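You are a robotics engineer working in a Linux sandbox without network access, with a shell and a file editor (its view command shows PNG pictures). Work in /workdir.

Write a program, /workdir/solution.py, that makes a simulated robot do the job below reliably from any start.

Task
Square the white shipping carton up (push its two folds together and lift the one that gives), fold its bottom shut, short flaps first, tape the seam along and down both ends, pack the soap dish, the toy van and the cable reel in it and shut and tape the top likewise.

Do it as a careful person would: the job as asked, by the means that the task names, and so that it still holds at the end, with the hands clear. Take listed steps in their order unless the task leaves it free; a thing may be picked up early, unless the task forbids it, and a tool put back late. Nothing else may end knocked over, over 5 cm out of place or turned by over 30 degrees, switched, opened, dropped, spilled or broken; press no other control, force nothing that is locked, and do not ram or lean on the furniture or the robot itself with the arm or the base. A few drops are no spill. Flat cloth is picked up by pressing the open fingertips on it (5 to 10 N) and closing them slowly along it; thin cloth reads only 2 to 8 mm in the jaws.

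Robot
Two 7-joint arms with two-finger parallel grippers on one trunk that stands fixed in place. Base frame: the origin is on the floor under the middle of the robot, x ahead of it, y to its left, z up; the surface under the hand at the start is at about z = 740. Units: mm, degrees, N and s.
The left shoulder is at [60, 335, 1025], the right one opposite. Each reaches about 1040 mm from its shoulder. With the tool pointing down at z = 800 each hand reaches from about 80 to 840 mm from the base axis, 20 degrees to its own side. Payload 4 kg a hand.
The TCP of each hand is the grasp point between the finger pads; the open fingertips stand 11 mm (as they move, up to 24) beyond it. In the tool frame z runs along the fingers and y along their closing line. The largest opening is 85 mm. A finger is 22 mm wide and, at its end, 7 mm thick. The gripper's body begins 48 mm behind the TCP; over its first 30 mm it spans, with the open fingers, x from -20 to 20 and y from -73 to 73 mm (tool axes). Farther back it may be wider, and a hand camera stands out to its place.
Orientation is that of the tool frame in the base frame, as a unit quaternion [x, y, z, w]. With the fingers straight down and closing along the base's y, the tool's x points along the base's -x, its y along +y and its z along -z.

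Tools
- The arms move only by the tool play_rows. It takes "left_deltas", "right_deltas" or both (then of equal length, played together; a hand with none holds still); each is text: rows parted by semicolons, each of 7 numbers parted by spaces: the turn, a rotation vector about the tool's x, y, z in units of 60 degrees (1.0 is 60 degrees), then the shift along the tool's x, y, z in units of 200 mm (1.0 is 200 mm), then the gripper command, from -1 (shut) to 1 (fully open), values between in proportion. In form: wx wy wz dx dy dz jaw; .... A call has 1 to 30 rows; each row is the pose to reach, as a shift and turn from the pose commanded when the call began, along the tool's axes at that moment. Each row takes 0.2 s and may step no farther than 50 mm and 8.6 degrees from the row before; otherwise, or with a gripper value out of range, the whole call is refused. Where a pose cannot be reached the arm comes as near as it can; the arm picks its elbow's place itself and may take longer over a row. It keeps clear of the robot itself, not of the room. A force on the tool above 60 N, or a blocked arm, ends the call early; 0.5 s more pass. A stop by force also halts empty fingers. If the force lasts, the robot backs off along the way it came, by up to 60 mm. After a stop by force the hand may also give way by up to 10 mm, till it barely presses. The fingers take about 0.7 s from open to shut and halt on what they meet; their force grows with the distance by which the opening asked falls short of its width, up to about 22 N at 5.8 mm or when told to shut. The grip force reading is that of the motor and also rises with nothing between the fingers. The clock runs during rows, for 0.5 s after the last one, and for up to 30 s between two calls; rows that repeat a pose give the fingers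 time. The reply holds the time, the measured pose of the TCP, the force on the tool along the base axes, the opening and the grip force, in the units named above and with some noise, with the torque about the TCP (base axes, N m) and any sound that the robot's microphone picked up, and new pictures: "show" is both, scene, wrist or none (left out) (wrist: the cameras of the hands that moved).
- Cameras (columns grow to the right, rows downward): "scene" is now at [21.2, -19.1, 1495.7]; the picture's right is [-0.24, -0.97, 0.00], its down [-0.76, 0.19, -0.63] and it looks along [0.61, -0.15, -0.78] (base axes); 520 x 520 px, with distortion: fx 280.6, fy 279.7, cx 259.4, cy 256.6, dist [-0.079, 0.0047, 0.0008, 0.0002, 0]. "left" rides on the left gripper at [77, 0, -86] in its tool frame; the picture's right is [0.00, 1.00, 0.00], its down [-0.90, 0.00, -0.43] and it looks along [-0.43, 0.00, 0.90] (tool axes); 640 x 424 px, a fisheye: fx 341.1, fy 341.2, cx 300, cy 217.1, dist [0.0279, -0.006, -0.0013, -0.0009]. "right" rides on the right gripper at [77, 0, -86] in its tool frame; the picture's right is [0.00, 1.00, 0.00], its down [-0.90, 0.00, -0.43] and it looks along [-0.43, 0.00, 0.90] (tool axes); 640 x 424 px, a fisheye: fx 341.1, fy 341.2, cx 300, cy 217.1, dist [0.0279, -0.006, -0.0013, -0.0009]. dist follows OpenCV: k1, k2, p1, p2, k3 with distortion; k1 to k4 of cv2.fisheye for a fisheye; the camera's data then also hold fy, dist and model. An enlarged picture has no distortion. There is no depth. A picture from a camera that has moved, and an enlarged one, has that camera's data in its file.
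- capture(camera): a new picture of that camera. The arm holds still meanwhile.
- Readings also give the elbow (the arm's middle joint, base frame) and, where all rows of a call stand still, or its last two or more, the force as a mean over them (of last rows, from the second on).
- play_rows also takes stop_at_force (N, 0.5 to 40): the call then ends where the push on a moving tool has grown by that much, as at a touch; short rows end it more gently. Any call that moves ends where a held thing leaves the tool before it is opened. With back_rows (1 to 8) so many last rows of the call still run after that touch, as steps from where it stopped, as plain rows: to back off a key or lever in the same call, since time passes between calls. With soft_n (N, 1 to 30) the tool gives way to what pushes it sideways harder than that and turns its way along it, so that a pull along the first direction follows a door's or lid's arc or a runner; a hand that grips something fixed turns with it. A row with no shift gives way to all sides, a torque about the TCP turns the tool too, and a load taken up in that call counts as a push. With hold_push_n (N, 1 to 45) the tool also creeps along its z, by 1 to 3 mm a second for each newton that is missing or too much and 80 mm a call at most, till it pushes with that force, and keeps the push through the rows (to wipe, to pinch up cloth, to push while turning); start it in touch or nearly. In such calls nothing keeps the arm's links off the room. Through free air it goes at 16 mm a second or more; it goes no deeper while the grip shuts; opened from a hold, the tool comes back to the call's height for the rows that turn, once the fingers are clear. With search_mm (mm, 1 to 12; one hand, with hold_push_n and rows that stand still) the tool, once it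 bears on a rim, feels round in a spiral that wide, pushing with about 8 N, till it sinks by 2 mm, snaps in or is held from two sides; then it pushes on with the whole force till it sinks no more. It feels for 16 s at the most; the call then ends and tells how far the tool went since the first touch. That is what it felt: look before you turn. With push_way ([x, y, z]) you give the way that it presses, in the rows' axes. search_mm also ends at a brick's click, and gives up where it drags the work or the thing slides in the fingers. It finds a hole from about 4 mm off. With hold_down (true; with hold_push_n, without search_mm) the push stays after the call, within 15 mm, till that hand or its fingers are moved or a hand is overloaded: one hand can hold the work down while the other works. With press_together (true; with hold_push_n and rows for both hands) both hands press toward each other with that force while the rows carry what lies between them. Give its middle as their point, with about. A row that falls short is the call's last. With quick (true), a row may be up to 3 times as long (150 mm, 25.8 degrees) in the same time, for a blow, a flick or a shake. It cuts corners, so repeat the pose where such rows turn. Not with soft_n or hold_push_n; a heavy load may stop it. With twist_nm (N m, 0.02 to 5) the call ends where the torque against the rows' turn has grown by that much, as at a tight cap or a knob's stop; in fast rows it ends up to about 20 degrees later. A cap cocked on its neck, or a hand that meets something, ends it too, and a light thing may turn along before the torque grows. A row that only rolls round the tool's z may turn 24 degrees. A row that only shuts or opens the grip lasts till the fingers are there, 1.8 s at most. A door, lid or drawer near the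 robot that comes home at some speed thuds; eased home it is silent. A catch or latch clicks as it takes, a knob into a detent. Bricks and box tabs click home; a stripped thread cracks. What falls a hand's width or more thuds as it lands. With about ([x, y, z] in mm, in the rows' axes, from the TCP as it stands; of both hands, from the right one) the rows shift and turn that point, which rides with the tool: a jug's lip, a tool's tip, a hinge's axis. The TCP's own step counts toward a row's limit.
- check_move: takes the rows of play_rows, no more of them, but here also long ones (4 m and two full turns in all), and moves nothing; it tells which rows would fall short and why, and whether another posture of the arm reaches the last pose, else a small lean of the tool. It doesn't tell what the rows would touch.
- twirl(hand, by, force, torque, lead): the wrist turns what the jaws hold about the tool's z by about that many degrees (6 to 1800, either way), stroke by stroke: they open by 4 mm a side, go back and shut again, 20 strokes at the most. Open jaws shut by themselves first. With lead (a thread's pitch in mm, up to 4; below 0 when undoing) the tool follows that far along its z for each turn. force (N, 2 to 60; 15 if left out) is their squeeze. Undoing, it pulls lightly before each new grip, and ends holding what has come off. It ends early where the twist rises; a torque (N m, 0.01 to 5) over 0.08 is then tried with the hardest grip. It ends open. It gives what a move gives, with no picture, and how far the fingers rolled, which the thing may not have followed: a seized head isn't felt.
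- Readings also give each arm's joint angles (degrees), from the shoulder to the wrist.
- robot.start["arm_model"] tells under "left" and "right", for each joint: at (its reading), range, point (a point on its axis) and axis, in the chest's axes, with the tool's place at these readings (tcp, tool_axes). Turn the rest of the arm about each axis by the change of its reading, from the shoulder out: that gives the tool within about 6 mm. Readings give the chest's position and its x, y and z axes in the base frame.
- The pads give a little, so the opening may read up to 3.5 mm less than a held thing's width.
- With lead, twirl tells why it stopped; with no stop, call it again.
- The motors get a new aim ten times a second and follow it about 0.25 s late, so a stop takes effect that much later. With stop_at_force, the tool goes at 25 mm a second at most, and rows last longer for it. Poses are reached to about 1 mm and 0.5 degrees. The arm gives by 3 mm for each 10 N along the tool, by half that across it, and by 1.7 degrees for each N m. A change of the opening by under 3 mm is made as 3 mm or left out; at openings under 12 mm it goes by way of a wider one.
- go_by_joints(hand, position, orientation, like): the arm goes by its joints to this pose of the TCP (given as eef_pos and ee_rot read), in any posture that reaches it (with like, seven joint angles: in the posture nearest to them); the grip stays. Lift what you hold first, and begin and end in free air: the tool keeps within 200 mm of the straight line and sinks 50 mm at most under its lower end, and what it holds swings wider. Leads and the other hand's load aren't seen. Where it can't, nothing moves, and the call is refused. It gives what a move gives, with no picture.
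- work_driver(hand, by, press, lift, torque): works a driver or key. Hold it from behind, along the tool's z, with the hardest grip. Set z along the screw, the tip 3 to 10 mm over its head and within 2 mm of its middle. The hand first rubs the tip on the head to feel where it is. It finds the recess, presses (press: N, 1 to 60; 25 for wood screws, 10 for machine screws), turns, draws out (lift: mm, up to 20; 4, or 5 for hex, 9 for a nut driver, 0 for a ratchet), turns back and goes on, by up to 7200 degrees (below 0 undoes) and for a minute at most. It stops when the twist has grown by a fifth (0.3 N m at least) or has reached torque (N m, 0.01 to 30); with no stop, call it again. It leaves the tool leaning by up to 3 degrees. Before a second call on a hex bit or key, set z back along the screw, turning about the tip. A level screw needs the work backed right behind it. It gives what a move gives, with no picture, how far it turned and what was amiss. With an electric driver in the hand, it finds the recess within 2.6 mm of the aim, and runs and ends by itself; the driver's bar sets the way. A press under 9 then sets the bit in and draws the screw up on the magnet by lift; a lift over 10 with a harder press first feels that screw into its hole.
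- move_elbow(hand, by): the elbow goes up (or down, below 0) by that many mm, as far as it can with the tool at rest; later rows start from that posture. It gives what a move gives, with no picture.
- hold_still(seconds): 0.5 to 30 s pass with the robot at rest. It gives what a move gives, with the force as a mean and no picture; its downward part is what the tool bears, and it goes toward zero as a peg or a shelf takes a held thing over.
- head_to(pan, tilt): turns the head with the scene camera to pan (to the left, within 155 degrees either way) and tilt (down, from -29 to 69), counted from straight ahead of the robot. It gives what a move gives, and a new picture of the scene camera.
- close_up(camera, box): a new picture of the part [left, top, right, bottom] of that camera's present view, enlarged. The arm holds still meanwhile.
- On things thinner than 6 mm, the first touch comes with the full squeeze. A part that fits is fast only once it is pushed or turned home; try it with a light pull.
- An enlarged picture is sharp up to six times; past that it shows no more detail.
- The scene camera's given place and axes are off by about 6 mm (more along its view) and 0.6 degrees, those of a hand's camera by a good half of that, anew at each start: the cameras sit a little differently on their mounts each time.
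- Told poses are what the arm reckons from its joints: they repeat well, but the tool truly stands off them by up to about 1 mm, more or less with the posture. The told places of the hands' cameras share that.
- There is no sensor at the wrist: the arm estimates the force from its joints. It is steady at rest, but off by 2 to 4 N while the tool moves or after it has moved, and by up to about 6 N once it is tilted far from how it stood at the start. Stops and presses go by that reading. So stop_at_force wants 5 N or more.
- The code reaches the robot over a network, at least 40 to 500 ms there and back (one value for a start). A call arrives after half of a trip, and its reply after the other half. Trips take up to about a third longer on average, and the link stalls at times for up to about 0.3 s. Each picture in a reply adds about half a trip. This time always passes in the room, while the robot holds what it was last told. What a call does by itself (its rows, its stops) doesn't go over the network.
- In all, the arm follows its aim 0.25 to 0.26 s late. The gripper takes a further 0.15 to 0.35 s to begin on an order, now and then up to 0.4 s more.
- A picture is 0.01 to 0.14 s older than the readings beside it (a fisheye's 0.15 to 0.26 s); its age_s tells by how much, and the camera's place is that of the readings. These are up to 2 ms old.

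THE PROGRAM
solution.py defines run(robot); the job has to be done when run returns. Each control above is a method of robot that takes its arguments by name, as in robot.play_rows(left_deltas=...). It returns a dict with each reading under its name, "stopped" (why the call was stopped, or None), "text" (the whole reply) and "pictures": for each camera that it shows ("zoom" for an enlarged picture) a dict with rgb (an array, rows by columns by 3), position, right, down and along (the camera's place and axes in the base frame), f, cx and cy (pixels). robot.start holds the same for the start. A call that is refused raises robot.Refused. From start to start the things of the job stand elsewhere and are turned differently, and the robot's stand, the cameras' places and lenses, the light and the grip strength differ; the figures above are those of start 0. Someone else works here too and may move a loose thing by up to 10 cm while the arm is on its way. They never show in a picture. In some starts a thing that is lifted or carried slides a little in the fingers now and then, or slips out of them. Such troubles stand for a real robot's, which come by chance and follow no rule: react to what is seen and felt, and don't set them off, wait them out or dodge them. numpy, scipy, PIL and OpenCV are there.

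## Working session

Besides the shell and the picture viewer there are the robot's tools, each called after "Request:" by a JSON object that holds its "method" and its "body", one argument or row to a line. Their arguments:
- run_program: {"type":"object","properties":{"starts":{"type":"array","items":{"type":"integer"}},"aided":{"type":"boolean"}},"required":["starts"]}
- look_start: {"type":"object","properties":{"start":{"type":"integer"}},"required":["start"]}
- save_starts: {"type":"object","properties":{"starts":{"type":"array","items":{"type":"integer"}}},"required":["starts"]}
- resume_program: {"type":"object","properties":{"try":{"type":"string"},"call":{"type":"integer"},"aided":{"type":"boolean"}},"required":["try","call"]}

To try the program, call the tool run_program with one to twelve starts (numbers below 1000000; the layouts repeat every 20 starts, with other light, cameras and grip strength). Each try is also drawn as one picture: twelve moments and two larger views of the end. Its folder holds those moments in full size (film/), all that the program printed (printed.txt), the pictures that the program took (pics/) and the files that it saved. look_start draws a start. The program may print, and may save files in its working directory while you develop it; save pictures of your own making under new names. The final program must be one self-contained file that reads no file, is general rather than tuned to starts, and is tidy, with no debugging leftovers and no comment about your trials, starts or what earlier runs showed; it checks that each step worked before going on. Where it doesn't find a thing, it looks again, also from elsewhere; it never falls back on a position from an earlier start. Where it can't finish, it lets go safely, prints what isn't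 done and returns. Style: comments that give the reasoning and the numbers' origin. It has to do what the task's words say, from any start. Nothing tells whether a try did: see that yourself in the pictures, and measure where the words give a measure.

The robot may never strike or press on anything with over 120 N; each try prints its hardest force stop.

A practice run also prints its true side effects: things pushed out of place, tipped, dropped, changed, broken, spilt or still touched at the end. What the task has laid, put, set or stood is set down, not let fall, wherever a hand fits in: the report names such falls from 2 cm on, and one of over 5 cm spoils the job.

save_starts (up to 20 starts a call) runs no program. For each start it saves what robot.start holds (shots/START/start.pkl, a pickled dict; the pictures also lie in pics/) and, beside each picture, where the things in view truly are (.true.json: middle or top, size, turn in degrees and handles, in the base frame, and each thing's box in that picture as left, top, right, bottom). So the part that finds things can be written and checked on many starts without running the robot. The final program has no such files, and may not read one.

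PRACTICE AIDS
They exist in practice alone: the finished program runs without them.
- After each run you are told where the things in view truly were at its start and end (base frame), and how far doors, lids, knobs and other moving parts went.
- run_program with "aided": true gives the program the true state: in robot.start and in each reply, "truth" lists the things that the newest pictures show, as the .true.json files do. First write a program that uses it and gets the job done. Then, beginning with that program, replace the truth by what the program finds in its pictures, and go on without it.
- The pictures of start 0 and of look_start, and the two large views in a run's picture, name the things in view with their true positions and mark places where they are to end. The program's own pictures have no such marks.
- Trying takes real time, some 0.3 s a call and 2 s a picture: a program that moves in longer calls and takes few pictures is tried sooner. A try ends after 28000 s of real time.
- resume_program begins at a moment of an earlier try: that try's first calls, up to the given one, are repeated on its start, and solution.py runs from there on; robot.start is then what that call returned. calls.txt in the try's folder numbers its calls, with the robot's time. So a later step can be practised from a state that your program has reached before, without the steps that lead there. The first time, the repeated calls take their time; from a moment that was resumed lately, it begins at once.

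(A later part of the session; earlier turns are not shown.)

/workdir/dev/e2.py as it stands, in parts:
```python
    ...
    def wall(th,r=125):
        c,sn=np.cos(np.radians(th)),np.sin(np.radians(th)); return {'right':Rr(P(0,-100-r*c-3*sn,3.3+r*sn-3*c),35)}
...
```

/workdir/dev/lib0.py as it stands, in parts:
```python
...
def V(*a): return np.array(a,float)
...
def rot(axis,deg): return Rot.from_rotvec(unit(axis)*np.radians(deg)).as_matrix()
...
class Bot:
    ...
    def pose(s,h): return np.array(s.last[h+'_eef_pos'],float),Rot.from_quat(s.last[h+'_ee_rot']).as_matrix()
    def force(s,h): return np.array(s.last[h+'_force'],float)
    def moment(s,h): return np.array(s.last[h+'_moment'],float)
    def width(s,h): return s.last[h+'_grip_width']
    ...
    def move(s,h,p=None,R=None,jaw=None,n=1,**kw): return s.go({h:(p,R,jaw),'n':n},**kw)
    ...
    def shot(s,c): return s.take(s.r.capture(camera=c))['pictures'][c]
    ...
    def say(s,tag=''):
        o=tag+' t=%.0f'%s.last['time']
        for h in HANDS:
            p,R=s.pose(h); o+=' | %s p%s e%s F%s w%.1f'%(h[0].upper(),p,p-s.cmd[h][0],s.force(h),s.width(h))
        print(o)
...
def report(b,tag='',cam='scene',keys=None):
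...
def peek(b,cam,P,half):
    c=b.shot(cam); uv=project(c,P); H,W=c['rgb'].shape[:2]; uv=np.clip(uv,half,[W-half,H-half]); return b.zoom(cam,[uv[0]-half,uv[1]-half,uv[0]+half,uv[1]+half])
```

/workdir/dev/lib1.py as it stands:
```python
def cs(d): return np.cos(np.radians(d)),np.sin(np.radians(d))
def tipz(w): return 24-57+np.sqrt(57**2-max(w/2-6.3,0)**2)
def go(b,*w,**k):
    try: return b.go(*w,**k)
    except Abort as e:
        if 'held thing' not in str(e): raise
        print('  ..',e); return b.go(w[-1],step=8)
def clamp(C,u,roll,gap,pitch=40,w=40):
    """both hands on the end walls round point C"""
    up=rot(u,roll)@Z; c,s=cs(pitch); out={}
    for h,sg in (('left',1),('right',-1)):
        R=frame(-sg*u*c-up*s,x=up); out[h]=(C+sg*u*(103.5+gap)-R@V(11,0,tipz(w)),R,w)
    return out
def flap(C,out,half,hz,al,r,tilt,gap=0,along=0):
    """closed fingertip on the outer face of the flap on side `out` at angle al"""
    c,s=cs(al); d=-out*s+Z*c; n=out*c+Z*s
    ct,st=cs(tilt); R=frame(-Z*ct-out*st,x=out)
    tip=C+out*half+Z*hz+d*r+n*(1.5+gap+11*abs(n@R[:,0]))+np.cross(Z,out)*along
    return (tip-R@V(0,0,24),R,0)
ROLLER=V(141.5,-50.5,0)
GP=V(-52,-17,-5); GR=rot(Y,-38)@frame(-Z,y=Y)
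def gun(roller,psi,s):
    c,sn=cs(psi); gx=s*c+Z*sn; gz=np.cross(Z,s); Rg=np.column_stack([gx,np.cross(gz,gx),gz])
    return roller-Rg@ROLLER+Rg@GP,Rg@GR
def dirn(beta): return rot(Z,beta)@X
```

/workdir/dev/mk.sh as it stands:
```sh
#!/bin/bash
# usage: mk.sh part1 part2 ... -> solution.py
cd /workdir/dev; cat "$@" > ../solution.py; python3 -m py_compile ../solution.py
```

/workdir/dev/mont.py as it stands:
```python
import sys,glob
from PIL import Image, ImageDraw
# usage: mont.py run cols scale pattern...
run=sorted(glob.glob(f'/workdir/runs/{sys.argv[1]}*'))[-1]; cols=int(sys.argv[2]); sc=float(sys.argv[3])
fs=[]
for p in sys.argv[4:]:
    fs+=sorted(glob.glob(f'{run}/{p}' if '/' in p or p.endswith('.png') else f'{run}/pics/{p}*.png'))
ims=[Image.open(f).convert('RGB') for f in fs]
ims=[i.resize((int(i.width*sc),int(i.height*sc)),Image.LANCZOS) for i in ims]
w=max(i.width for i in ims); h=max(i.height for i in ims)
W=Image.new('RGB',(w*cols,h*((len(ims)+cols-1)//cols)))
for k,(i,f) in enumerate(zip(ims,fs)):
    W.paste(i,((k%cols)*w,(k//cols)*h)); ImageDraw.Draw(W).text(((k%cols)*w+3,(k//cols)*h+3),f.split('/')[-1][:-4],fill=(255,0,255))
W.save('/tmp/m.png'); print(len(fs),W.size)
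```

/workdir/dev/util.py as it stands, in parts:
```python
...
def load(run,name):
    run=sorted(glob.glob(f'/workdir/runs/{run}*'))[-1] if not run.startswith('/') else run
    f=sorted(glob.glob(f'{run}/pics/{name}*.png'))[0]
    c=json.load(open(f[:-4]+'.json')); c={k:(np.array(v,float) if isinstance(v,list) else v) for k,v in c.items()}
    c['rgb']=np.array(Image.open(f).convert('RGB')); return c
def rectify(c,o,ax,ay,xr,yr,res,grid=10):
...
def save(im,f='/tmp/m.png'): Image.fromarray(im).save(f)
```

View /tmp/m.png

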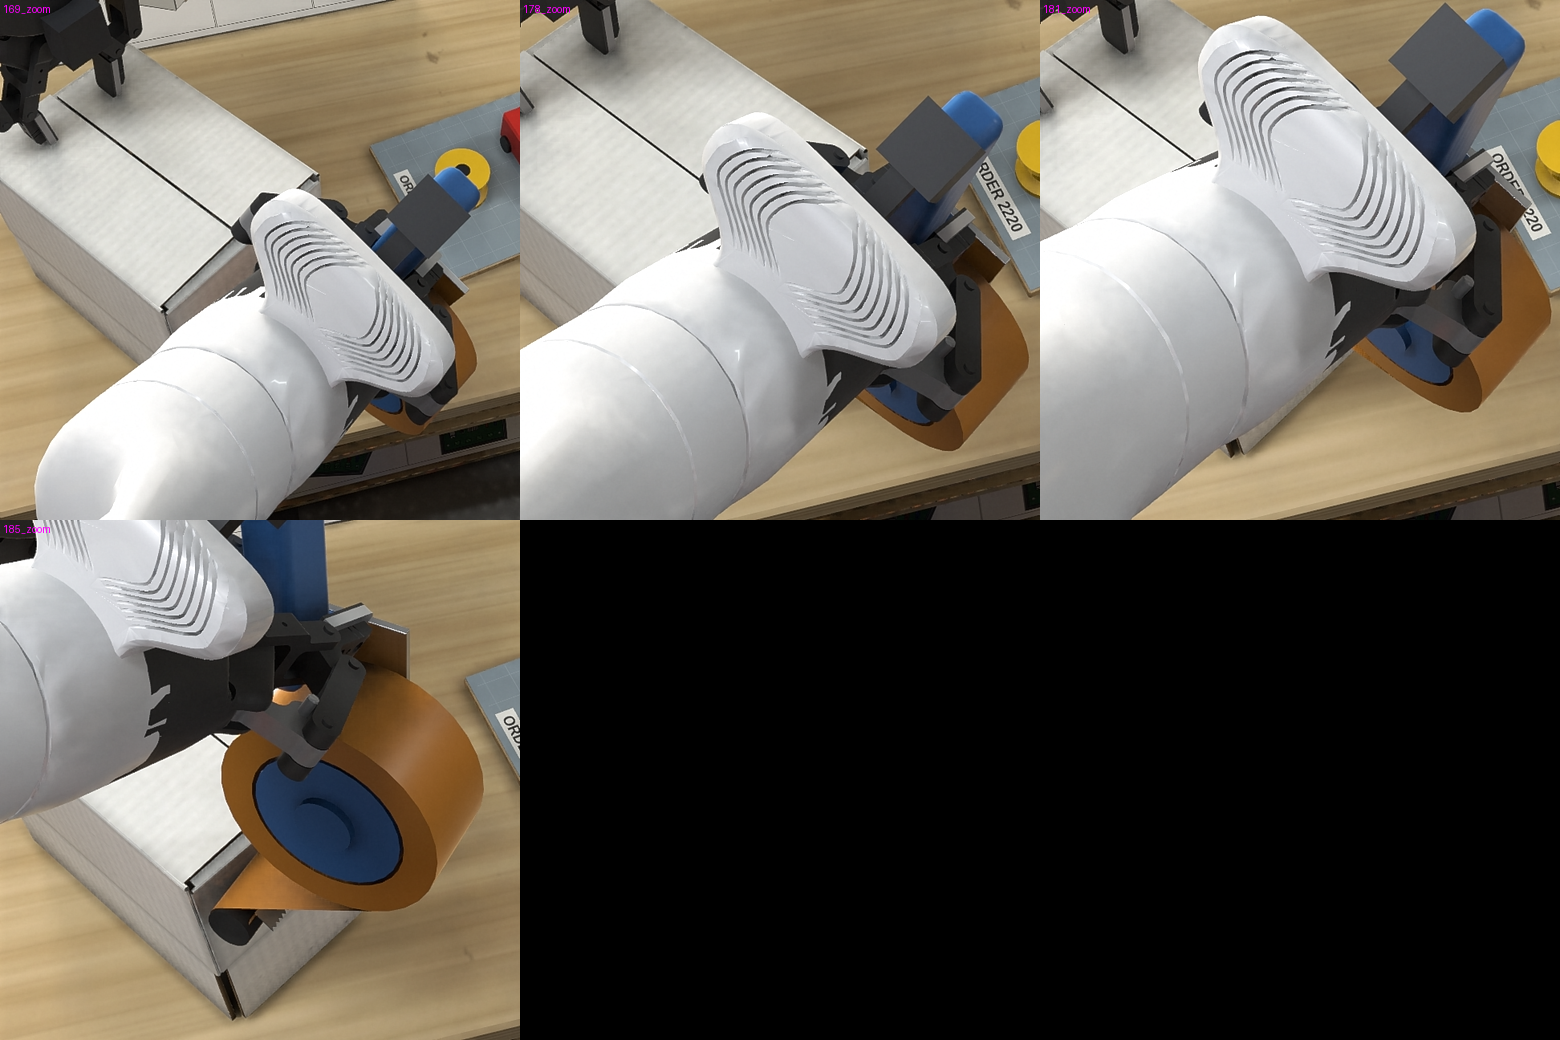

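```bash
cd /workdir/dev
cat > e11.py <<'E'
def main(b):
    C=V(480.5,43,861); u=dirn(34.5); n=np.cross(Z,u)
    b.jaw['right']=60; b.cmd['right']=(b.cmd['right'][0]-Z*5,b.cmd['right'][1])
    b.move('right',b.cmd['right'][0]-Z*5,step=2); b.say('hold')
    def G(uu,z,psi=-70): return {'left':gun(C+u*uu+Z*(53.5+z),psi,u)}
    b.go(G(-118,-50),step=6); b.go(G(-108,-50),step=3); b.say('on')
    b.go(G(-108,-5),step=5); b.say('up')
    b.go(G(-110,5),G(-108,13),G(-103,16),G(-93,16),step=3); b.say('edge'); b.shot('right')
    b.go(G(-90,7),step=3); b.say('down')
    b.go(G(-50,7),step=5); b.say('top'); b.shot('right')
    b.go(G(-10,7,-80),step=5); b.say('top'); b.shot('right')
    b.go(G(-10,60,-80),step=5); b.say('lifted'); b.shot('right')
    peek(b,'right',C-u*60+Z*60,100); peek(b,'scene',C-u*60+Z*30,55); report(b,'')
E
./mk.sh lib0.py lib1.py e11.py
```

```text
(no output)
```

Request:
{"method": "resume_program", "body": {
  "try": "029_start0",
  "call": 127,
  "aided": true
}}

```text
start 0: the program ran to its end; ended at 297 s after 11 calls; force stops 0; side effects: order box back bottom is still touched; order box front bottom is still touched; order gun is still touched; picture: runs/031_start0/film.png
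truly, at the start (base frame, mm): soap dish middle [538.0, -370.0, 760.0], turned -170.0 degrees; white shipping carton inside top [429.0, 131.0, 813.0], turned -89.0 degrees; toy van middle [523.0, -286.0, 767.0], turned -170.0 degrees; cable reel middle [510.0, -212.0, 764.0], turned -170.0 degrees; white shipping carton left wall middle [473.0, 162.0, 748.0], turned to 2.0 degrees (shut 90.0, open 0.0); white shipping carton left bottom flap middle [390.0, 160.0, 748.0], turned to 0.0 degrees (shut 90.0, open 0.0); white shipping carton front bottom flap middle [387.0, 130.0, 742.0], turned to 0.0 degrees (shut 90.0, open 0.0); white shipping carton left top flap middle [555.0, 164.0, 748.0], turned to 0.0 degrees (shut 90.0, open 0.0); white shipping carton front top flap middle [560.0, 134.0, 742.0], turned to 0.0 degrees (shut 90.0, open 0.0); white shipping carton back wall middle [476.0, -8.0, 751.0], turned to 178.0 degrees (shut 90.0, open 0.0); white shipping carton back bottom flap middle [390.0, -10.0, 751.0], turned to 0.0 degrees (shut 90.0, open 0.0); white shipping carton back top flap middle [563.0, -6.0, 751.0], turned to 0.0 degrees (shut 90.0, open 0.0); blue tape gun middle [515.0, 356.0, 769.0], turned 11.0 degrees; picking board middle [523.0, -286.0, 744.0], turned -170.0 degrees
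truly, at the end (base frame, mm): white shipping carton middle [440.0, 102.0, 861.0], turned -143.0 degrees; soap dish middle [538.0, -370.0, 760.0], turned -170.0 degrees; white shipping carton inside top [483.0, 45.0, 906.0], turned -143.0 degrees; toy van middle [523.0, -286.0, 767.0], turned -170.0 degrees; cable reel middle [510.0, -212.0, 764.0], turned -170.0 degrees; white shipping carton left bottom flap middle [533.0, 84.0, 907.0], turned to 91.8 degrees (shut 90.0, open 0.0); white shipping carton left wall middle [562.0, 104.0, 861.0], turned to 87.3 degrees (shut 90.0, open 0.0); white shipping carton front bottom flap middle [462.0, 74.0, 912.0], turned to 90.4 degrees (shut 90.0, open 0.0); blue tape gun middle [397.0, -13.0, 1050.0], turned 36.0 degrees; white shipping carton back bottom flap middle [500.0, 12.0, 912.0], turned to 90.4 degrees (shut 90.0, open 0.0); white shipping carton back wall middle [521.0, -16.0, 861.0], turned to 92.7 degrees (shut 90.0, open 0.0); white shipping carton right bottom flap middle [429.0, 2.0, 908.0], turned to 91.0 degrees (shut 90.0, open 0.0); white shipping carton left top flap middle [562.0, 104.0, 779.0], turned to -0.0 degrees (shut 90.0, open 0.0); white shipping carton front top flap middle [441.0, 102.0, 775.0], turned to 0.4 degrees (shut 90.0, open 0.0); white shipping carton right wall middle [399.0, -18.0, 861.0], turned to 87.3 degrees (shut 90.0, open 0.0); white shipping carton right top flap middle [399.0, -18.0, 779.0], turned to 0.0 degrees (shut 90.0, open 0.0)
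truly, parts that move: white shipping carton left wall turns from 90 (shut) to 0 (open) degrees: 2 at the start, 2 to 87.3 on the way, 87.3 at the end; white shipping carton left bottom flap turns from 90 (shut) to 0 (open) degrees: 0 at the start, 0 to 91.8 on the way, 91.8 at the end; white shipping carton front bottom flap turns from 90 (shut) to 0 (open) degrees: 0 at the start, 0 to 90.4 on the way, 90.4 at the end; white shipping carton left top flap turns from 90 (shut) to 0 (open) degrees: 0 at the start, 0 to 0 on the way, -0 at the end; white shipping carton front top flap turns from 90 (shut) to 0 (open) degrees: 0 at the start, 0 to 0.4 on the way, 0.4 at the end; white shipping carton back wall turns from 90 (shut) to 0 (open) degrees: 178 at the start, 92.7 to 178 on the way, 92.7 at the end; white shipping carton back bottom flap turns from 90 (shut) to 0 (open) degrees: 0 at the start, 0 to 90.4 on the way, 90.4 at the end; white shipping carton back top flap turns from 90 (shut) to 0 (open) degrees: 0 at the start, 0 to 0 on the way, 0 at the end
hold t=281 | L p[ 292.   -93.4 1034.9] e[-0.1  0.   0. ] F[ 0.2 -0.9 -2.5] w22.0 | R p[537.5  83.9 930.5] e[-0.6  0.6  8.4] F[-1.6  0.1 12.5] w62.3
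   TEXT: heard: rip
on t=284 | L p[ 312.   -78.6 1035.4] e[-1.8 -1.   0.5] F[-3.3 -2.7 -3. ] w22.0 | R p[537.9  84.2 930.6] e[-0.2  0.9  8.5] F[-0.5  1.4 12.2] w62.3
up t=286 | L p[ 312.2  -78.4 1079.2] e[-1.6 -0.8 -0.7] F[-2.  -2.4 -3.1] w22.0 | R p[538.2  84.4 930.5] e[0.1 1.1 8.4] F[ 0.3  1.3 12.1] w62.3
edge t=290 | L p[ 326.2  -68.7 1100.4] e[-0.   0.4 -0.5] F[ 0.6 -1.1 -2.8] w22.0 | R p[537.4  83.9 930.4] e[-0.7  0.6  8.3] F[-1.3 -0.1 12.5] w62.3
   TEXT: heard: snap, rip
down t=291 | L p[ 328.8  -67.4 1093.9] e[0.1 0.  2. ] F[ 1.2 -0.4  3. ] w22.0 | R p[537.4  83.9 930.4] e[-0.7  0.6  8.3] F[-1.1  0.  12.6] w62.3
   TEXT: heard: rip
top t=294 | L p[ 361.4  -43.7 1093.6] e[-0.2  1.1  1.7] F[-0.1 -0.3  2.9] w22.0 | R p[537.4  83.9 930.4] e[-0.7  0.6  8.3] F[-1.2  0.2 12.2] w62.3
   TEXT: left hand out of reach, approached as far as the arm can: row 12 (row 12: the arm would meet the other arm; short by 6.0 mm and 1.0 degrees) / heard: rip, rip
ABORT None
 t=297 | L p[ 403.   -15.1 1104.6] e[0. 0. 0.] F[-1.4 -0.1  5.8] w22.0 | R p[537.4  83.9 930.4] e[-0.7  0.6  8.3] F[-1.1  0.1 12.1] w62.3
[ -8.2  -5.8 -47.9 123.3 -44.    9.6  60.7] [ 36.7  50.5 -11.2  50.2   9.2  79.7 -10.7]
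abort: lebofl=91.8 lewa=87.3 frbofl=90.4 babofl=90.4 bawa=92.7 ribofl=91.0 letofl=-0.0 frtofl=0.4 riwa=87.3 ritofl=0.0  white  [440.0, 102.0, 861.0] yaw -143.0 tilt 90 inside [483.0, 45.0, 906.0] yaw -143.0 tilt None
```

```bash
cd /workdir; ls runs/031_start0/pics | tail -18 | grep png | tr '\n' ' '; python3 dev/mont.py 031 3 0.9 'pics/1[7-9]*right.png' 'pics/1[7-9]*zoom.png'
```

```text
170_zoom.png 176_right.png 179_right.png 182_scene.png 3 (1728, 468)
```

View /tmp/m.png

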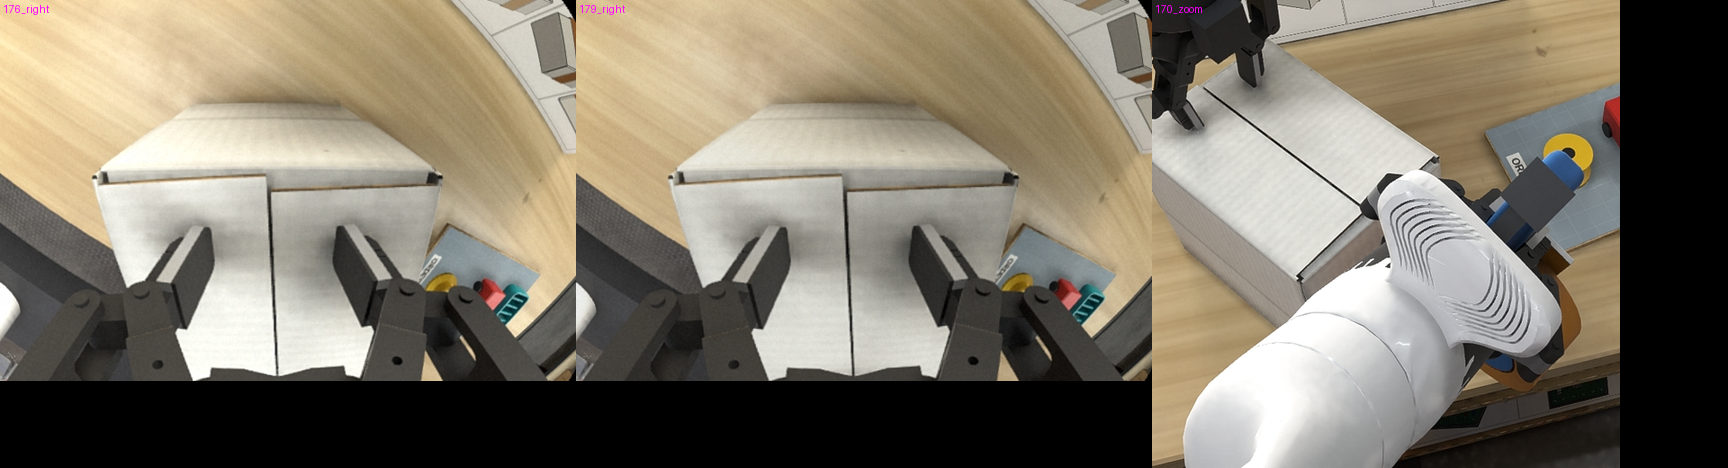

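```bash
cd /workdir; tail -12 runs/031_start0/calls.txt | tr '\n' ';'; python3 - <<'E'
from PIL import Image
a=Image.open('/workdir/runs/031_start0/pics/182_scene.png').crop((100,200,340,440)).resize((800,800),Image.LANCZOS)
b=Image.open('/workdir/runs/031_start0/film.png'); print(b.size)
a.save('/tmp/m.png')
E
```

```text
127 279.9 s close_up;128 281.3 s play_rows;129 282.5 s play_rows;130 283.9 s play_rows;131 286.4 s play_rows;132 289.7 s play_rows;133 289.8 s capture;134 291.3 s play_rows;135 293.6 s play_rows;136 293.8 s capture;137 296.9 s play_rows;138 297.0 s capture;(1280, 1000)
```

View /workdir/runs/031_start0/film.png

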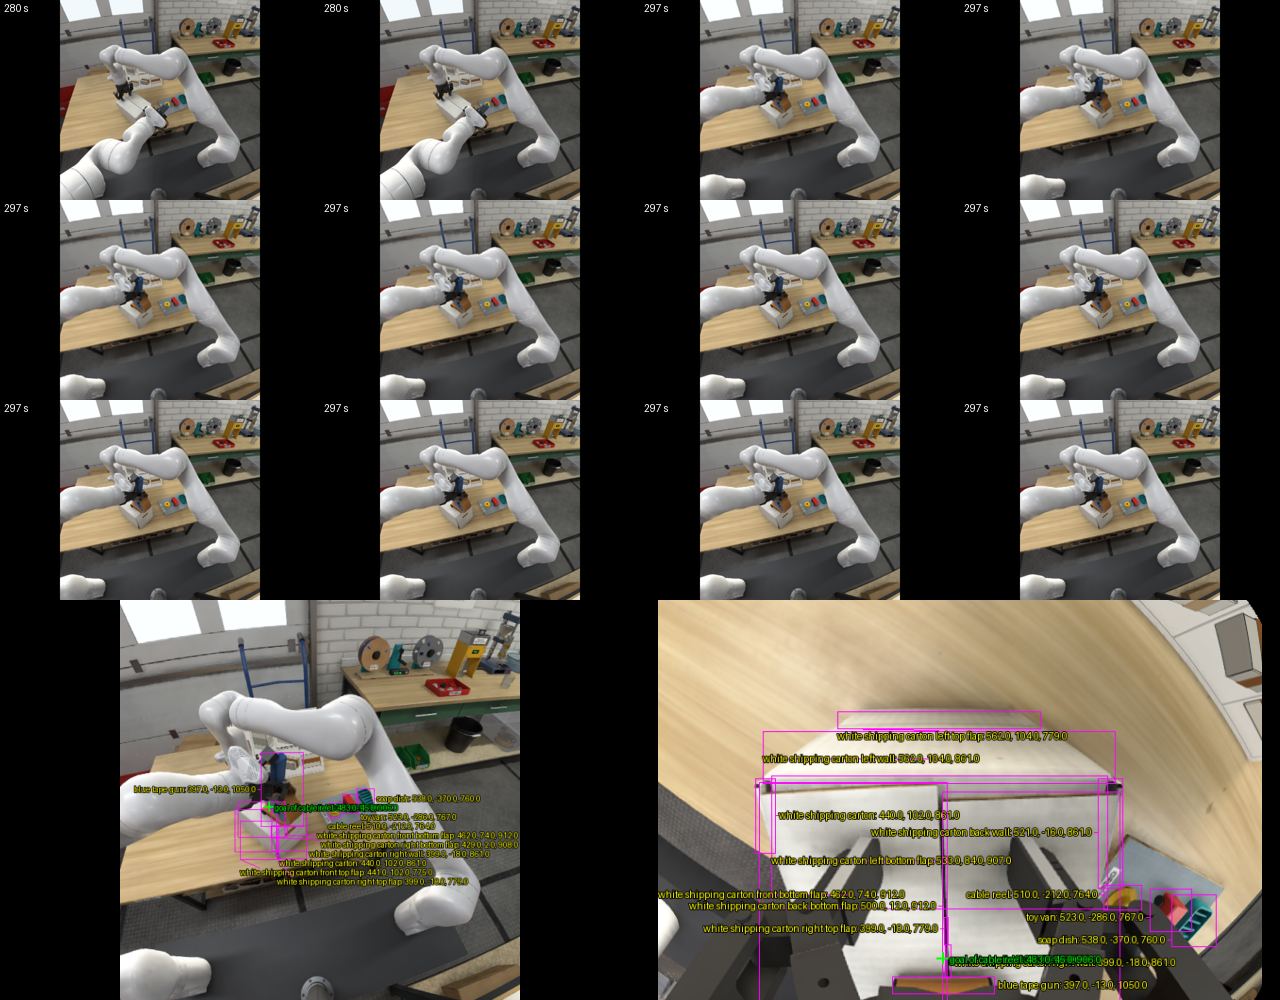

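```bash
cd /workdir/dev; cat > e12.py <<'E'
def main(b):
    C=V(480.5,43,861); u=dirn(34.5); n=np.cross(Z,u)
    def G(uu,z,psi=-70): return {'left':gun(C+u*uu+Z*(53.5+z),psi,u)}
    peek(b,'scene',C-u*60+Z*30,45)
    b.go(G(-20,70,-80),step=10); b.say('lifted'); peek(b,'scene',C-u*60+Z*30,45)
    b.go(G(-20,90,-40),step=10); b.say('tilt'); peek(b,'scene',C-u*60+Z*30,45)
    b.move('left',b.cmd['left'][0]+n*150); b.say('away'); peek(b,'scene',C-u*60+Z*30,45)
E
./mk.sh lib0.py lib1.py e12.py
```

```text
(no output)
```

Request:
{"method": "resume_program", "body": {
  "try": "031_start0",
  "call": 138
}}

```text
start 0: the program ran to its end; ended at 299 s after 4 calls; force stops 0; side effects: order box back bottom is still touched; order box front bottom is still touched; order gun is still touched; picture: runs/032_start0/film.png
truly, at the start (base frame, mm): soap dish middle [538.0, -370.0, 760.0], turned -170.0 degrees; white shipping carton inside top [429.0, 131.0, 813.0], turned -89.0 degrees; toy van middle [523.0, -286.0, 767.0], turned -170.0 degrees; cable reel middle [510.0, -212.0, 764.0], turned -170.0 degrees; white shipping carton left wall middle [473.0, 162.0, 748.0], turned to 2.0 degrees (shut 90.0, open 0.0); white shipping carton left bottom flap middle [390.0, 160.0, 748.0], turned to 0.0 degrees (shut 90.0, open 0.0); white shipping carton front bottom flap middle [387.0, 130.0, 742.0], turned to 0.0 degrees (shut 90.0, open 0.0); white shipping carton left top flap middle [555.0, 164.0, 748.0], turned to 0.0 degrees (shut 90.0, open 0.0); white shipping carton front top flap middle [560.0, 134.0, 742.0], turned to 0.0 degrees (shut 90.0, open 0.0); white shipping carton back wall middle [476.0, -8.0, 751.0], turned to 178.0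 degrees (shut 90.0, open 0.0); white shipping carton back bottom flap middle [390.0, -10.0, 751.0], turned to 0.0 degrees (shut 90.0, open 0.0); white shipping carton back top flap middle [563.0, -6.0, 751.0], turned to 0.0 degrees (shut 90.0, open 0.0); blue tape gun middle [515.0, 356.0, 769.0], turned 11.0 degrees; picking board middle [523.0, -286.0, 744.0], turned -170.0 degrees
truly, at the end (base frame, mm): white shipping carton middle [440.0, 102.0, 861.0], turned -143.0 degrees; soap dish middle [538.0, -370.0, 760.0], turned -170.0 degrees; white shipping carton inside top [483.0, 45.0, 906.0], turned -143.0 degrees; toy van middle [523.0, -286.0, 767.0], turned -170.0 degrees; cable reel middle [510.0, -212.0, 764.0], turned -170.0 degrees; white shipping carton left bottom flap middle [533.0, 84.0, 907.0], turned to 91.8 degrees (shut 90.0, open 0.0); white shipping carton left wall middle [562.0, 104.0, 861.0], turned to 87.3 degrees (shut 90.0, open 0.0); white shipping carton front bottom flap middle [462.0, 74.0, 912.0], turned to 90.4 degrees (shut 90.0, open 0.0); blue tape gun middle [397.0, -13.0, 1050.0], turned 36.0 degrees; white shipping carton back bottom flap middle [500.0, 12.0, 912.0], turned to 90.4 degrees (shut 90.0, open 0.0); white shipping carton back wall middle [521.0, -16.0, 861.0], turned to 92.7 degrees (shut 90.0, open 0.0); white shipping carton right bottom flap middle [429.0, 2.0, 908.0], turned to 91.0 degrees (shut 90.0, open 0.0); white shipping carton left top flap middle [562.0, 104.0, 779.0], turned to -0.0 degrees (shut 90.0, open 0.0); white shipping carton front top flap middle [441.0, 102.0, 775.0], turned to 0.4 degrees (shut 90.0, open 0.0); white shipping carton right wall middle [399.0, -18.0, 861.0], turned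 to 87.3 degrees (shut 90.0, open 0.0); white shipping carton right top flap middle [399.0, -18.0, 779.0], turned to 0.0 degrees (shut 90.0, open 0.0)
truly, parts that move: white shipping carton left wall turns from 90 (shut) to 0 (open) degrees: 2 at the start, 2 to 87.3 on the way, 87.3 at the end; white shipping carton left bottom flap turns from 90 (shut) to 0 (open) degrees: 0 at the start, 0 to 91.8 on the way, 91.8 at the end; white shipping carton front bottom flap turns from 90 (shut) to 0 (open) degrees: 0 at the start, 0 to 90.4 on the way, 90.4 at the end; white shipping carton left top flap turns from 90 (shut) to 0 (open) degrees: 0 at the start, 0 to 0 on the way, -0 at the end; white shipping carton front top flap turns from 90 (shut) to 0 (open) degrees: 0 at the start, 0 to 0.4 on the way, 0.4 at the end; white shipping carton back wall turns from 90 (shut) to 0 (open) degrees: 178 at the start, 92.7 to 178 on the way, 92.7 at the end; white shipping carton back bottom flap turns from 90 (shut) to 0 (open) degrees: 0 at the start, 0 to 90.4 on the way, 90.4 at the end; white shipping carton back top flap turns from 90 (shut) to 0 (open) degrees: 0 at the start, 0 to 0 on the way, 0 at the end
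   TEXT: left hand out of reach, approached as far as the arm can: row 1 (row 1: the arm would meet the other arm; short by 9.0 mm and 1.0 degrees)
ABORT None
 t=298 | L p[ 402.7  -15.1 1104.3] e[0. 0. 0.] F[-1.3 -0.1  5.7] w22.0 | R p[537.7  84.  930.4] e[0. 0. 0.] F[-1.3 -0.1 12.2] w62.3
[ -8.2  -5.8 -47.9 123.3 -44.    9.6  60.7] [ 36.7  50.5 -11.2  50.2   9.2  79.7 -10.7]
abort:
```

```bash
cd /workdir; python3 dev/mont.py 032 3 1.0 'pics/1[89]*zoom.png'
```

```text
1 (1560, 520)
```

View /tmp/m.png

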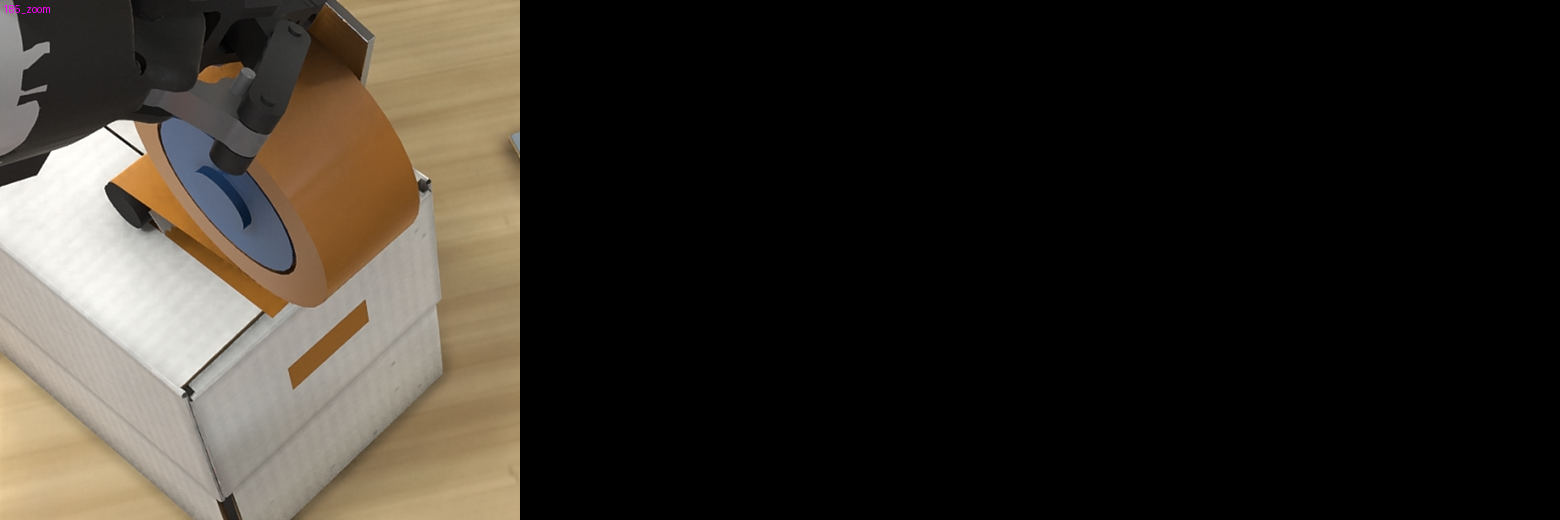

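```bash
cd /workdir/dev
python3 - <<'E'
from util import *
c=load('032','185_zoom')
C=V(480.5,43,861); u=rot(Z,34.5)@X; n=np.cross(Z,u)
a=rectify(c,C-u*103.5+Z*53.5,-n,Z,(-90,90),(-120,20),0.25)
b=rectify(c,C+Z*53.5,-n,u,(-90,90),(-120,20),0.25)
save(np.hstack([a,b]))
E
```

```text
(no output)
```

View /tmp/m.png

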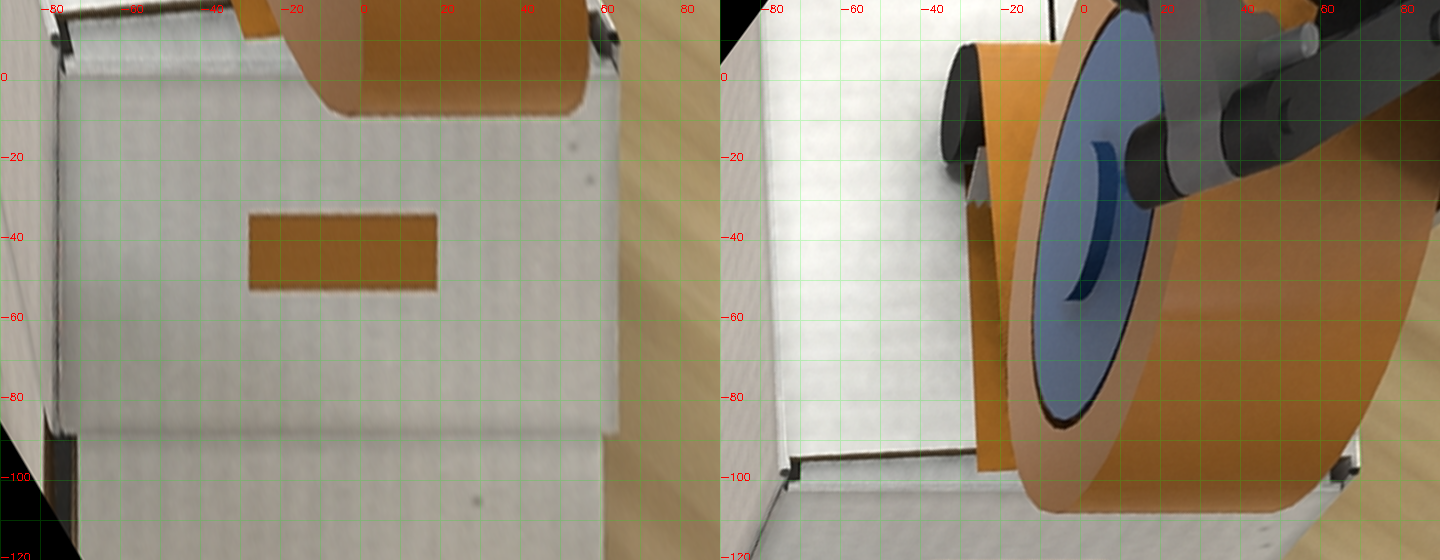

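```bash
cd /workdir/dev
cat > e11.py <<'E'
def main(b):
    C=V(480.5,43,861); u=dirn(34.5); n=np.cross(Z,u)
    b.jaw['right']=60; b.cmd['right']=(b.cmd['right'][0]-Z*5,b.cmd['right'][1])
    b.move('right',b.cmd['right'][0]-Z*7,step=2); b.say('hold')
    def G(uu,z,psi,a=0,F=0):
        """roller centre at (uu,z), pushing with F along the normal turned a from +u toward down"""
        N=u*cs(a)[0]-Z*cs(a)[1]; gx=u*cs(psi)[0]+Z*cs(psi)[1]; gy=np.cross(n,gx)
        return {'left':gun(C+u*uu+Z*(53.5+z)+F*(gx*(N@gx)/1.5+gy*(N@gy)/0.55),psi,u)}
    def st(tag,*w,**k):
        r=b.go(*w,**k); p,R=b.pose('left'); print(tag,'e',(p-b.cmd['left'][0])@np.c_[u,n,Z],'F',b.force('left')@np.c_[u,n,Z],'M',b.moment('left')@np.c_[u,n,Z]*10,'w',b.width('left'),'| R',(b.pose('right')[0]-b.cmd['right'][0])@u,b.force('right')@u)
    st('free',G(-120,-70,-70),step=6)
    for F in (2,3,4,5): st('F%d'%F,G(-115.5,-70,-70,0,F),step=2)
    for z in range(-60,-9,10): st('z%d'%z,G(-115.5,z,-70,0,5),step=3)
    for a in (0,30,60,90): st('a%d'%a,G(-102-13.5*cs(a)[0],-2+14*cs(a)[1],-70,a,5.5),step=2)
    for uu in range(-90,-29,10): st('u%d'%uu,G(uu,12,-70,90,6),step=3)
    peek(b,'scene',C-u*60+Z*30,45)
    go(b,{'right':(b.cmd['right'][0]+Z*60,)},step=6); report(b,'off',keys=['bottom'])
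E
./mk.sh lib0.py lib1.py e11.py
```

```text
(no output)
```

Request:
{"method": "resume_program", "body": {
  "try": "029_start0",
  "call": 127,
  "aided": true
}}

```text
start 0: the program ran to its end; ended at 317 s after 28 calls; force stops 0; side effects: order gun is still touched; picture: runs/033_start0/film.png
truly, at the start (base frame, mm): soap dish middle [538.0, -370.0, 760.0], turned -170.0 degrees; white shipping carton inside top [429.0, 131.0, 813.0], turned -89.0 degrees; toy van middle [523.0, -286.0, 767.0], turned -170.0 degrees; cable reel middle [510.0, -212.0, 764.0], turned -170.0 degrees; white shipping carton left wall middle [473.0, 162.0, 748.0], turned to 2.0 degrees (shut 90.0, open 0.0); white shipping carton left bottom flap middle [390.0, 160.0, 748.0], turned to 0.0 degrees (shut 90.0, open 0.0); white shipping carton front bottom flap middle [387.0, 130.0, 742.0], turned to 0.0 degrees (shut 90.0, open 0.0); white shipping carton left top flap middle [555.0, 164.0, 748.0], turned to 0.0 degrees (shut 90.0, open 0.0); white shipping carton front top flap middle [560.0, 134.0, 742.0], turned to 0.0 degrees (shut 90.0, open 0.0); white shipping carton back wall middle [476.0, -8.0, 751.0], turned to 178.0 degrees (shut 90.0, open 0.0); white shipping carton back bottom flap middle [390.0, -10.0, 751.0], turned to 0.0 degrees (shut 90.0, open 0.0); white shipping carton back top flap middle [563.0, -6.0, 751.0], turned to 0.0 degrees (shut 90.0, open 0.0); blue tape gun middle [515.0, 356.0, 769.0], turned 11.0 degrees; picking board middle [523.0, -286.0, 744.0], turned -170.0 degrees
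truly, at the end (base frame, mm): white shipping carton middle [512.0, 149.0, 861.0], turned -155.0 degrees; soap dish middle [538.0, -370.0, 760.0], turned -170.0 degrees; white shipping carton inside top [543.0, 84.0, 906.0], turned -155.0 degrees; toy van middle [523.0, -286.0, 767.0], turned -170.0 degrees; cable reel middle [510.0, -212.0, 764.0], turned -170.0 degrees; white shipping carton front bottom flap middle [524.0, 123.0, 933.0], turned to 53.2 degrees (shut 90.0, open 0.0); white shipping carton back bottom flap middle [555.0, 42.0, 933.0], turned to 53.3 degrees (shut 90.0, open 0.0); blue tape gun middle [367.0, -23.0, 1034.0], turned 67.0 degrees; white shipping carton right bottom flap middle [481.0, 53.0, 908.0], turned to 90.9 degrees (shut 90.0, open 0.0); white shipping carton left bottom flap middle [599.0, 112.0, 907.0], turned to 91.8 degrees (shut 90.0, open 0.0); white shipping carton back wall middle [568.0, 16.0, 861.0], turned to 92.8 degrees (shut 90.0, open 0.0); white shipping carton right wall middle [448.0, 39.0, 861.0], turned to 87.2 degrees (shut 90.0, open 0.0); white shipping carton left wall middle [632.0, 126.0, 861.0], turned to 87.2 degrees (shut 90.0, open 0.0); white shipping carton front top flap middle [512.0, 148.0, 775.0], turned to 0.7 degrees (shut 90.0, open 0.0); white shipping carton back top flap middle [567.0, 17.0, 775.0], turned to 1.1 degrees (shut 90.0, open 0.0); white shipping carton right top flap middle [448.0, 39.0, 779.0], turned to 0.0 degrees (shut 90.0, open 0.0)
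truly, parts that move: white shipping carton left wall turns from 90 (shut) to 0 (open) degrees: 2 at the start, 2 to 87.8 on the way, 87.2 at the end; white shipping carton left bottom flap turns from 90 (shut) to 0 (open) degrees: 0 at the start, 0 to 92 on the way, 91.8 at the end; white shipping carton front bottom flap turns from 90 (shut) to 0 (open) degrees: 0 at the start, 0 to 90.4 on the way, 53.2 at the end; white shipping carton left top flap turns from 90 (shut) to 0 (open) degrees: 0 at the start, 0 to 0 on the way, -0 at the end; white shipping carton front top flap turns from 90 (shut) to 0 (open) degrees: 0 at the start, 0 to 1 on the way, 0.7 at the end; white shipping carton back wall turns from 90 (shut) to 0 (open) degrees: 178 at the start, 92.2 to 178 on the way, 92.8 at the end; white shipping carton back bottom flap turns from 90 (shut) to 0 (open) degrees: 0 at the start, 0 to 90.5 on the way, 53.3 at the end; white shipping carton back top flap turns from 90 (shut) to 0 (open) degrees: 0 at the start, 0 to 1.1 on the way, 1.1 at the end
.4 -1.1] w 22.0 | R 0.3964843658473846 -2.399870385305454
F5 e [-2.5  0.5  1.1] F [-4.6 -1.2 -3. ] M [ 0.2  7.5 -1.2] w 22.0 | R 0.5613096035717315 -2.147535895365803
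z-60 e [-1.7  0.5  0.7] F [-2.8 -0.9 -4.3] M [ 0.5  6.3 -1.8] w 22.0 | R 0.7003628461264318 -2.204176519058286
z-50 e [-1.4  0.5  0.1] F [-3.   0.2 -3.7] M [ 0.5  6.5 -2.8] w 22.0 | R 0.7827754649886522 -1.673735544009265
z-40 e [-1.1  0.5 -0.2] F [-1.8 -0.2 -3.2] M [ 1.4  7.7 -3.3] w 22.0 | R 0.8394160886811404 -1.5913229251470633
z-30 e [-1.4  0.2 -0.2] F [-2.7  0.1 -3.6] M [ 0.5  7.6 -2.1] w 22.0 | R 0.8394160886811404 -1.6788321773623118
z-20 e [-0.8  0.2 -0.1] F [-3.9 -0.4 -4.5] M [-0.4  5.5 -1. ] w 22.0 | R 1.0608819500980609 -1.0608819500980422
z-10 e [-1.2  0.8 -0.7] F [-2.8  0.1 -3.1] M [ 1.9  5.9 -1.9] w 22.0 | R 0.9218287075433607 -1.2565758163452103
   TEXT: heard: rip
a0 e [-1.1  0.3  0.1] F [-3.6 -0.3 -4.2] M [-0.1  5.8 -0.9] w 22.0 | R 1.1999351926526756 -0.7570034698189543
a30 e [-0.2  0.5  0.3] F [-1.4  0.5 -1.6] M [-0.4  3.6 -2.3] w 22.0 | R -0.02067536181672457 -2.6162396133692942
a60 e [-0.1  0.5  0.4] F [-0.3  0.6 -3.2] M [ 0.1  1.5 -2.1] w 22.0 | R -0.02067536181672457 -2.477186370814609
a90 e [-1.2  0.2  0.4] F [-1.6 -0.1 -2.2] M [ 0.5  3.  -1.8] w 22.0 | R -0.02067536181672457 -2.1166672668430375
   TEXT: heard: rip
u-90 e [-6.4 -0.9  3.7] F [-8.5 -0.5  7.4] M [ 1.1 11.1 -4.1] w 22.4 | R 0.7003628461264318 -0.7519068364659075
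u-80 e [-8.2 -2.5  6.5] F [-15.   -0.8  11.1] M [-2.3 11.3 -1.2] w 23.1 | R 2.2350451475809963 4.444607128396869
u-70 e [-9.2 -3.3  8.1] F [-13.7  -1.4  13.4] M [-4.1 14.1 -2.3] w 25.5 | R 2.2916857712734764 4.3364225143649495
u-60 e [-9.6 -5.3 11.2] F [-15.5  -2.7  20. ] M [-3.6 13.8 -0.8] w 28.0 | R 2.1835011572416176 4.86686348941397
u-50 e [-9.4 -6.5 13.5] F [-16.2  -1.6  26.6] M [-1.3 13.6 -1.9] w 30.8 | R 2.2143697857643656 4.86686348941397
u-40 e [-4.   0.5 -2.4] F [-6.7 -0.6 -4.8] M [-2.  13.   0.7] w 32.9 | R 2.4049670186584446 4.037640667438907
u-30 e [-4.9 -0.1 -2.2] F [-7.5 -1.2 -3.4] M [ 0.2 15.5  1.9] w 34.6 | R 2.544020261213153 4.537213013965164
   TEXT: stopped in row 4 (right hand): the held thing left the tool; the commanded pose is now the measured one
  .. stopped in row 4 (right hand): the held thing left the tool; the commanded pose is now the measured one
   TEXT: heard: rip
off: frbofl=53.2 babofl=53.3 ribofl=90.9 lebofl=91.8  white  [512.0, 149.0, 861.0] yaw -155.0 tilt 90 inside [543.0, 84.0, 906.0] yaw -155.0 tilt None
```

```bash
cd /workdir; python3 dev/mont.py 033 2 1.0 'pics/19*zoom.png' 'pics/2*zoom.png' ; head -20 runs/033_start0/printed.txt | cut -c1-150
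```

```text
1 (1040, 520)
hold t=282 | L p[ 292.   -93.4 1034.9] e[-0.1  0.   0. ] F[-0.1 -0.7 -2.8] w22.0 | R p[537.6  83.9 930.5] e[-0.5  0.6 10.4] F[-1.9 -1.2 14.7] w61.9
free e [ 0.2 -0.4  0. ] F [-0.  -0.4 -3.3] M [0.6 0.  0.3] w 22.0 | R -0.1855005995410715 -4.2282379003330295
F2 e [-0.6  0.2  0.3] F [-1.9 -0.4 -2.2] M [ 1.3  3.  -0.2] w 22.0 | R 0.11837788073797581 -3.481427697220168
F3 e [-1.1  0.4  0.9] F [-3.2 -0.2 -2.7] M [ 0.4  3.9 -0.8] w 22.0 | R 0.3964843658473846 -2.811933479616462
F4 e [-2.4  0.5  0.7] F [-3.8 -0.6 -2.9] M [-0.2  5.4 -1.1] w 22.0 | R 0.3964843658473846 -2.399870385305454
F5 e [-2.5  0.5  1.1] F [-4.6 -1.2 -3. ] M [ 0.2  7.5 -1.2] w 22.0 | R 0.5613096035717315 -2.147535895365803
z-60 e [-1.7  0.5  0.7] F [-2.8 -0.9 -4.3] M [ 0.5  6.3 -1.8] w 22.0 | R 0.7003628461264318 -2.204176519058286
z-50 e [-1.4  0.5  0.1] F [-3.   0.2 -3.7] M [ 0.5  6.5 -2.8] w 22.0 | R 0.7827754649886522 -1.673735544009265
z-40 e [-1.1  0.5 -0.2] F [-1.8 -0.2 -3.2] M [ 1.4  7.7 -3.3] w 22.0 | R 0.8394160886811404 -1.5913229251470633
z-30 e [-1.4  0.2 -0.2] F [-2.7  0.1 -3.6] M [ 0.5  7.6 -2.1] w 22.0 | R 0.8394160886811404 -1.6788321773623118
z-20 e [-0.8  0.2 -0.1] F [-3.9 -0.4 -4.5] M [-0.4  5.5 -1. ] w 22.0 | R 1.0608819500980609 -1.0608819500980422
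z-10 e [-1.2  0.8 -0.7] F [-2.8  0.1 -3.1] M [ 1.9  5.9 -1.9] w 22.0 | R 0.9218287075433607 -1.2565758163452103
   TEXT: heard: rip
a0 e [-1.1  0.3  0.1] F [-3.6 -0.3 -4.2] M [-0.1  5.8 -0.9] w 22.0 | R 1.1999351926526756 -0.7570034698189543
a30 e [-0.2  0.5  0.3] F [-1.4  0.5 -1.6] M [-0.4  3.6 -2.3] w 22.0 | R -0.02067536181672457 -2.6162396133692942
a60 e [-0.1  0.5  0.4] F [-0.3  0.6 -3.2] M [ 0.1  1.5 -2.1] w 22.0 | R -0.02067536181672457 -2.477186370814609
a90 e [-1.2  0.2  0.4] F [-1.6 -0.1 -2.2] M [ 0.5  3.  -1.8] w 22.0 | R -0.02067536181672457 -2.1166672668430375
   TEXT: heard: rip
u-90 e [-6.4 -0.9  3.7] F [-8.5 -0.5  7.4] M [ 1.1 11.1 -4.1] w 22.4 | R 0.7003628461264318 -0.7519068364659075
u-80 e [-8.2 -2.5  6.5] F [-15.   -0.8  11.1] M [-2.3 11.3 -1.2] w 23.1 | R 2.2350451475809963 4.444607128396869
```

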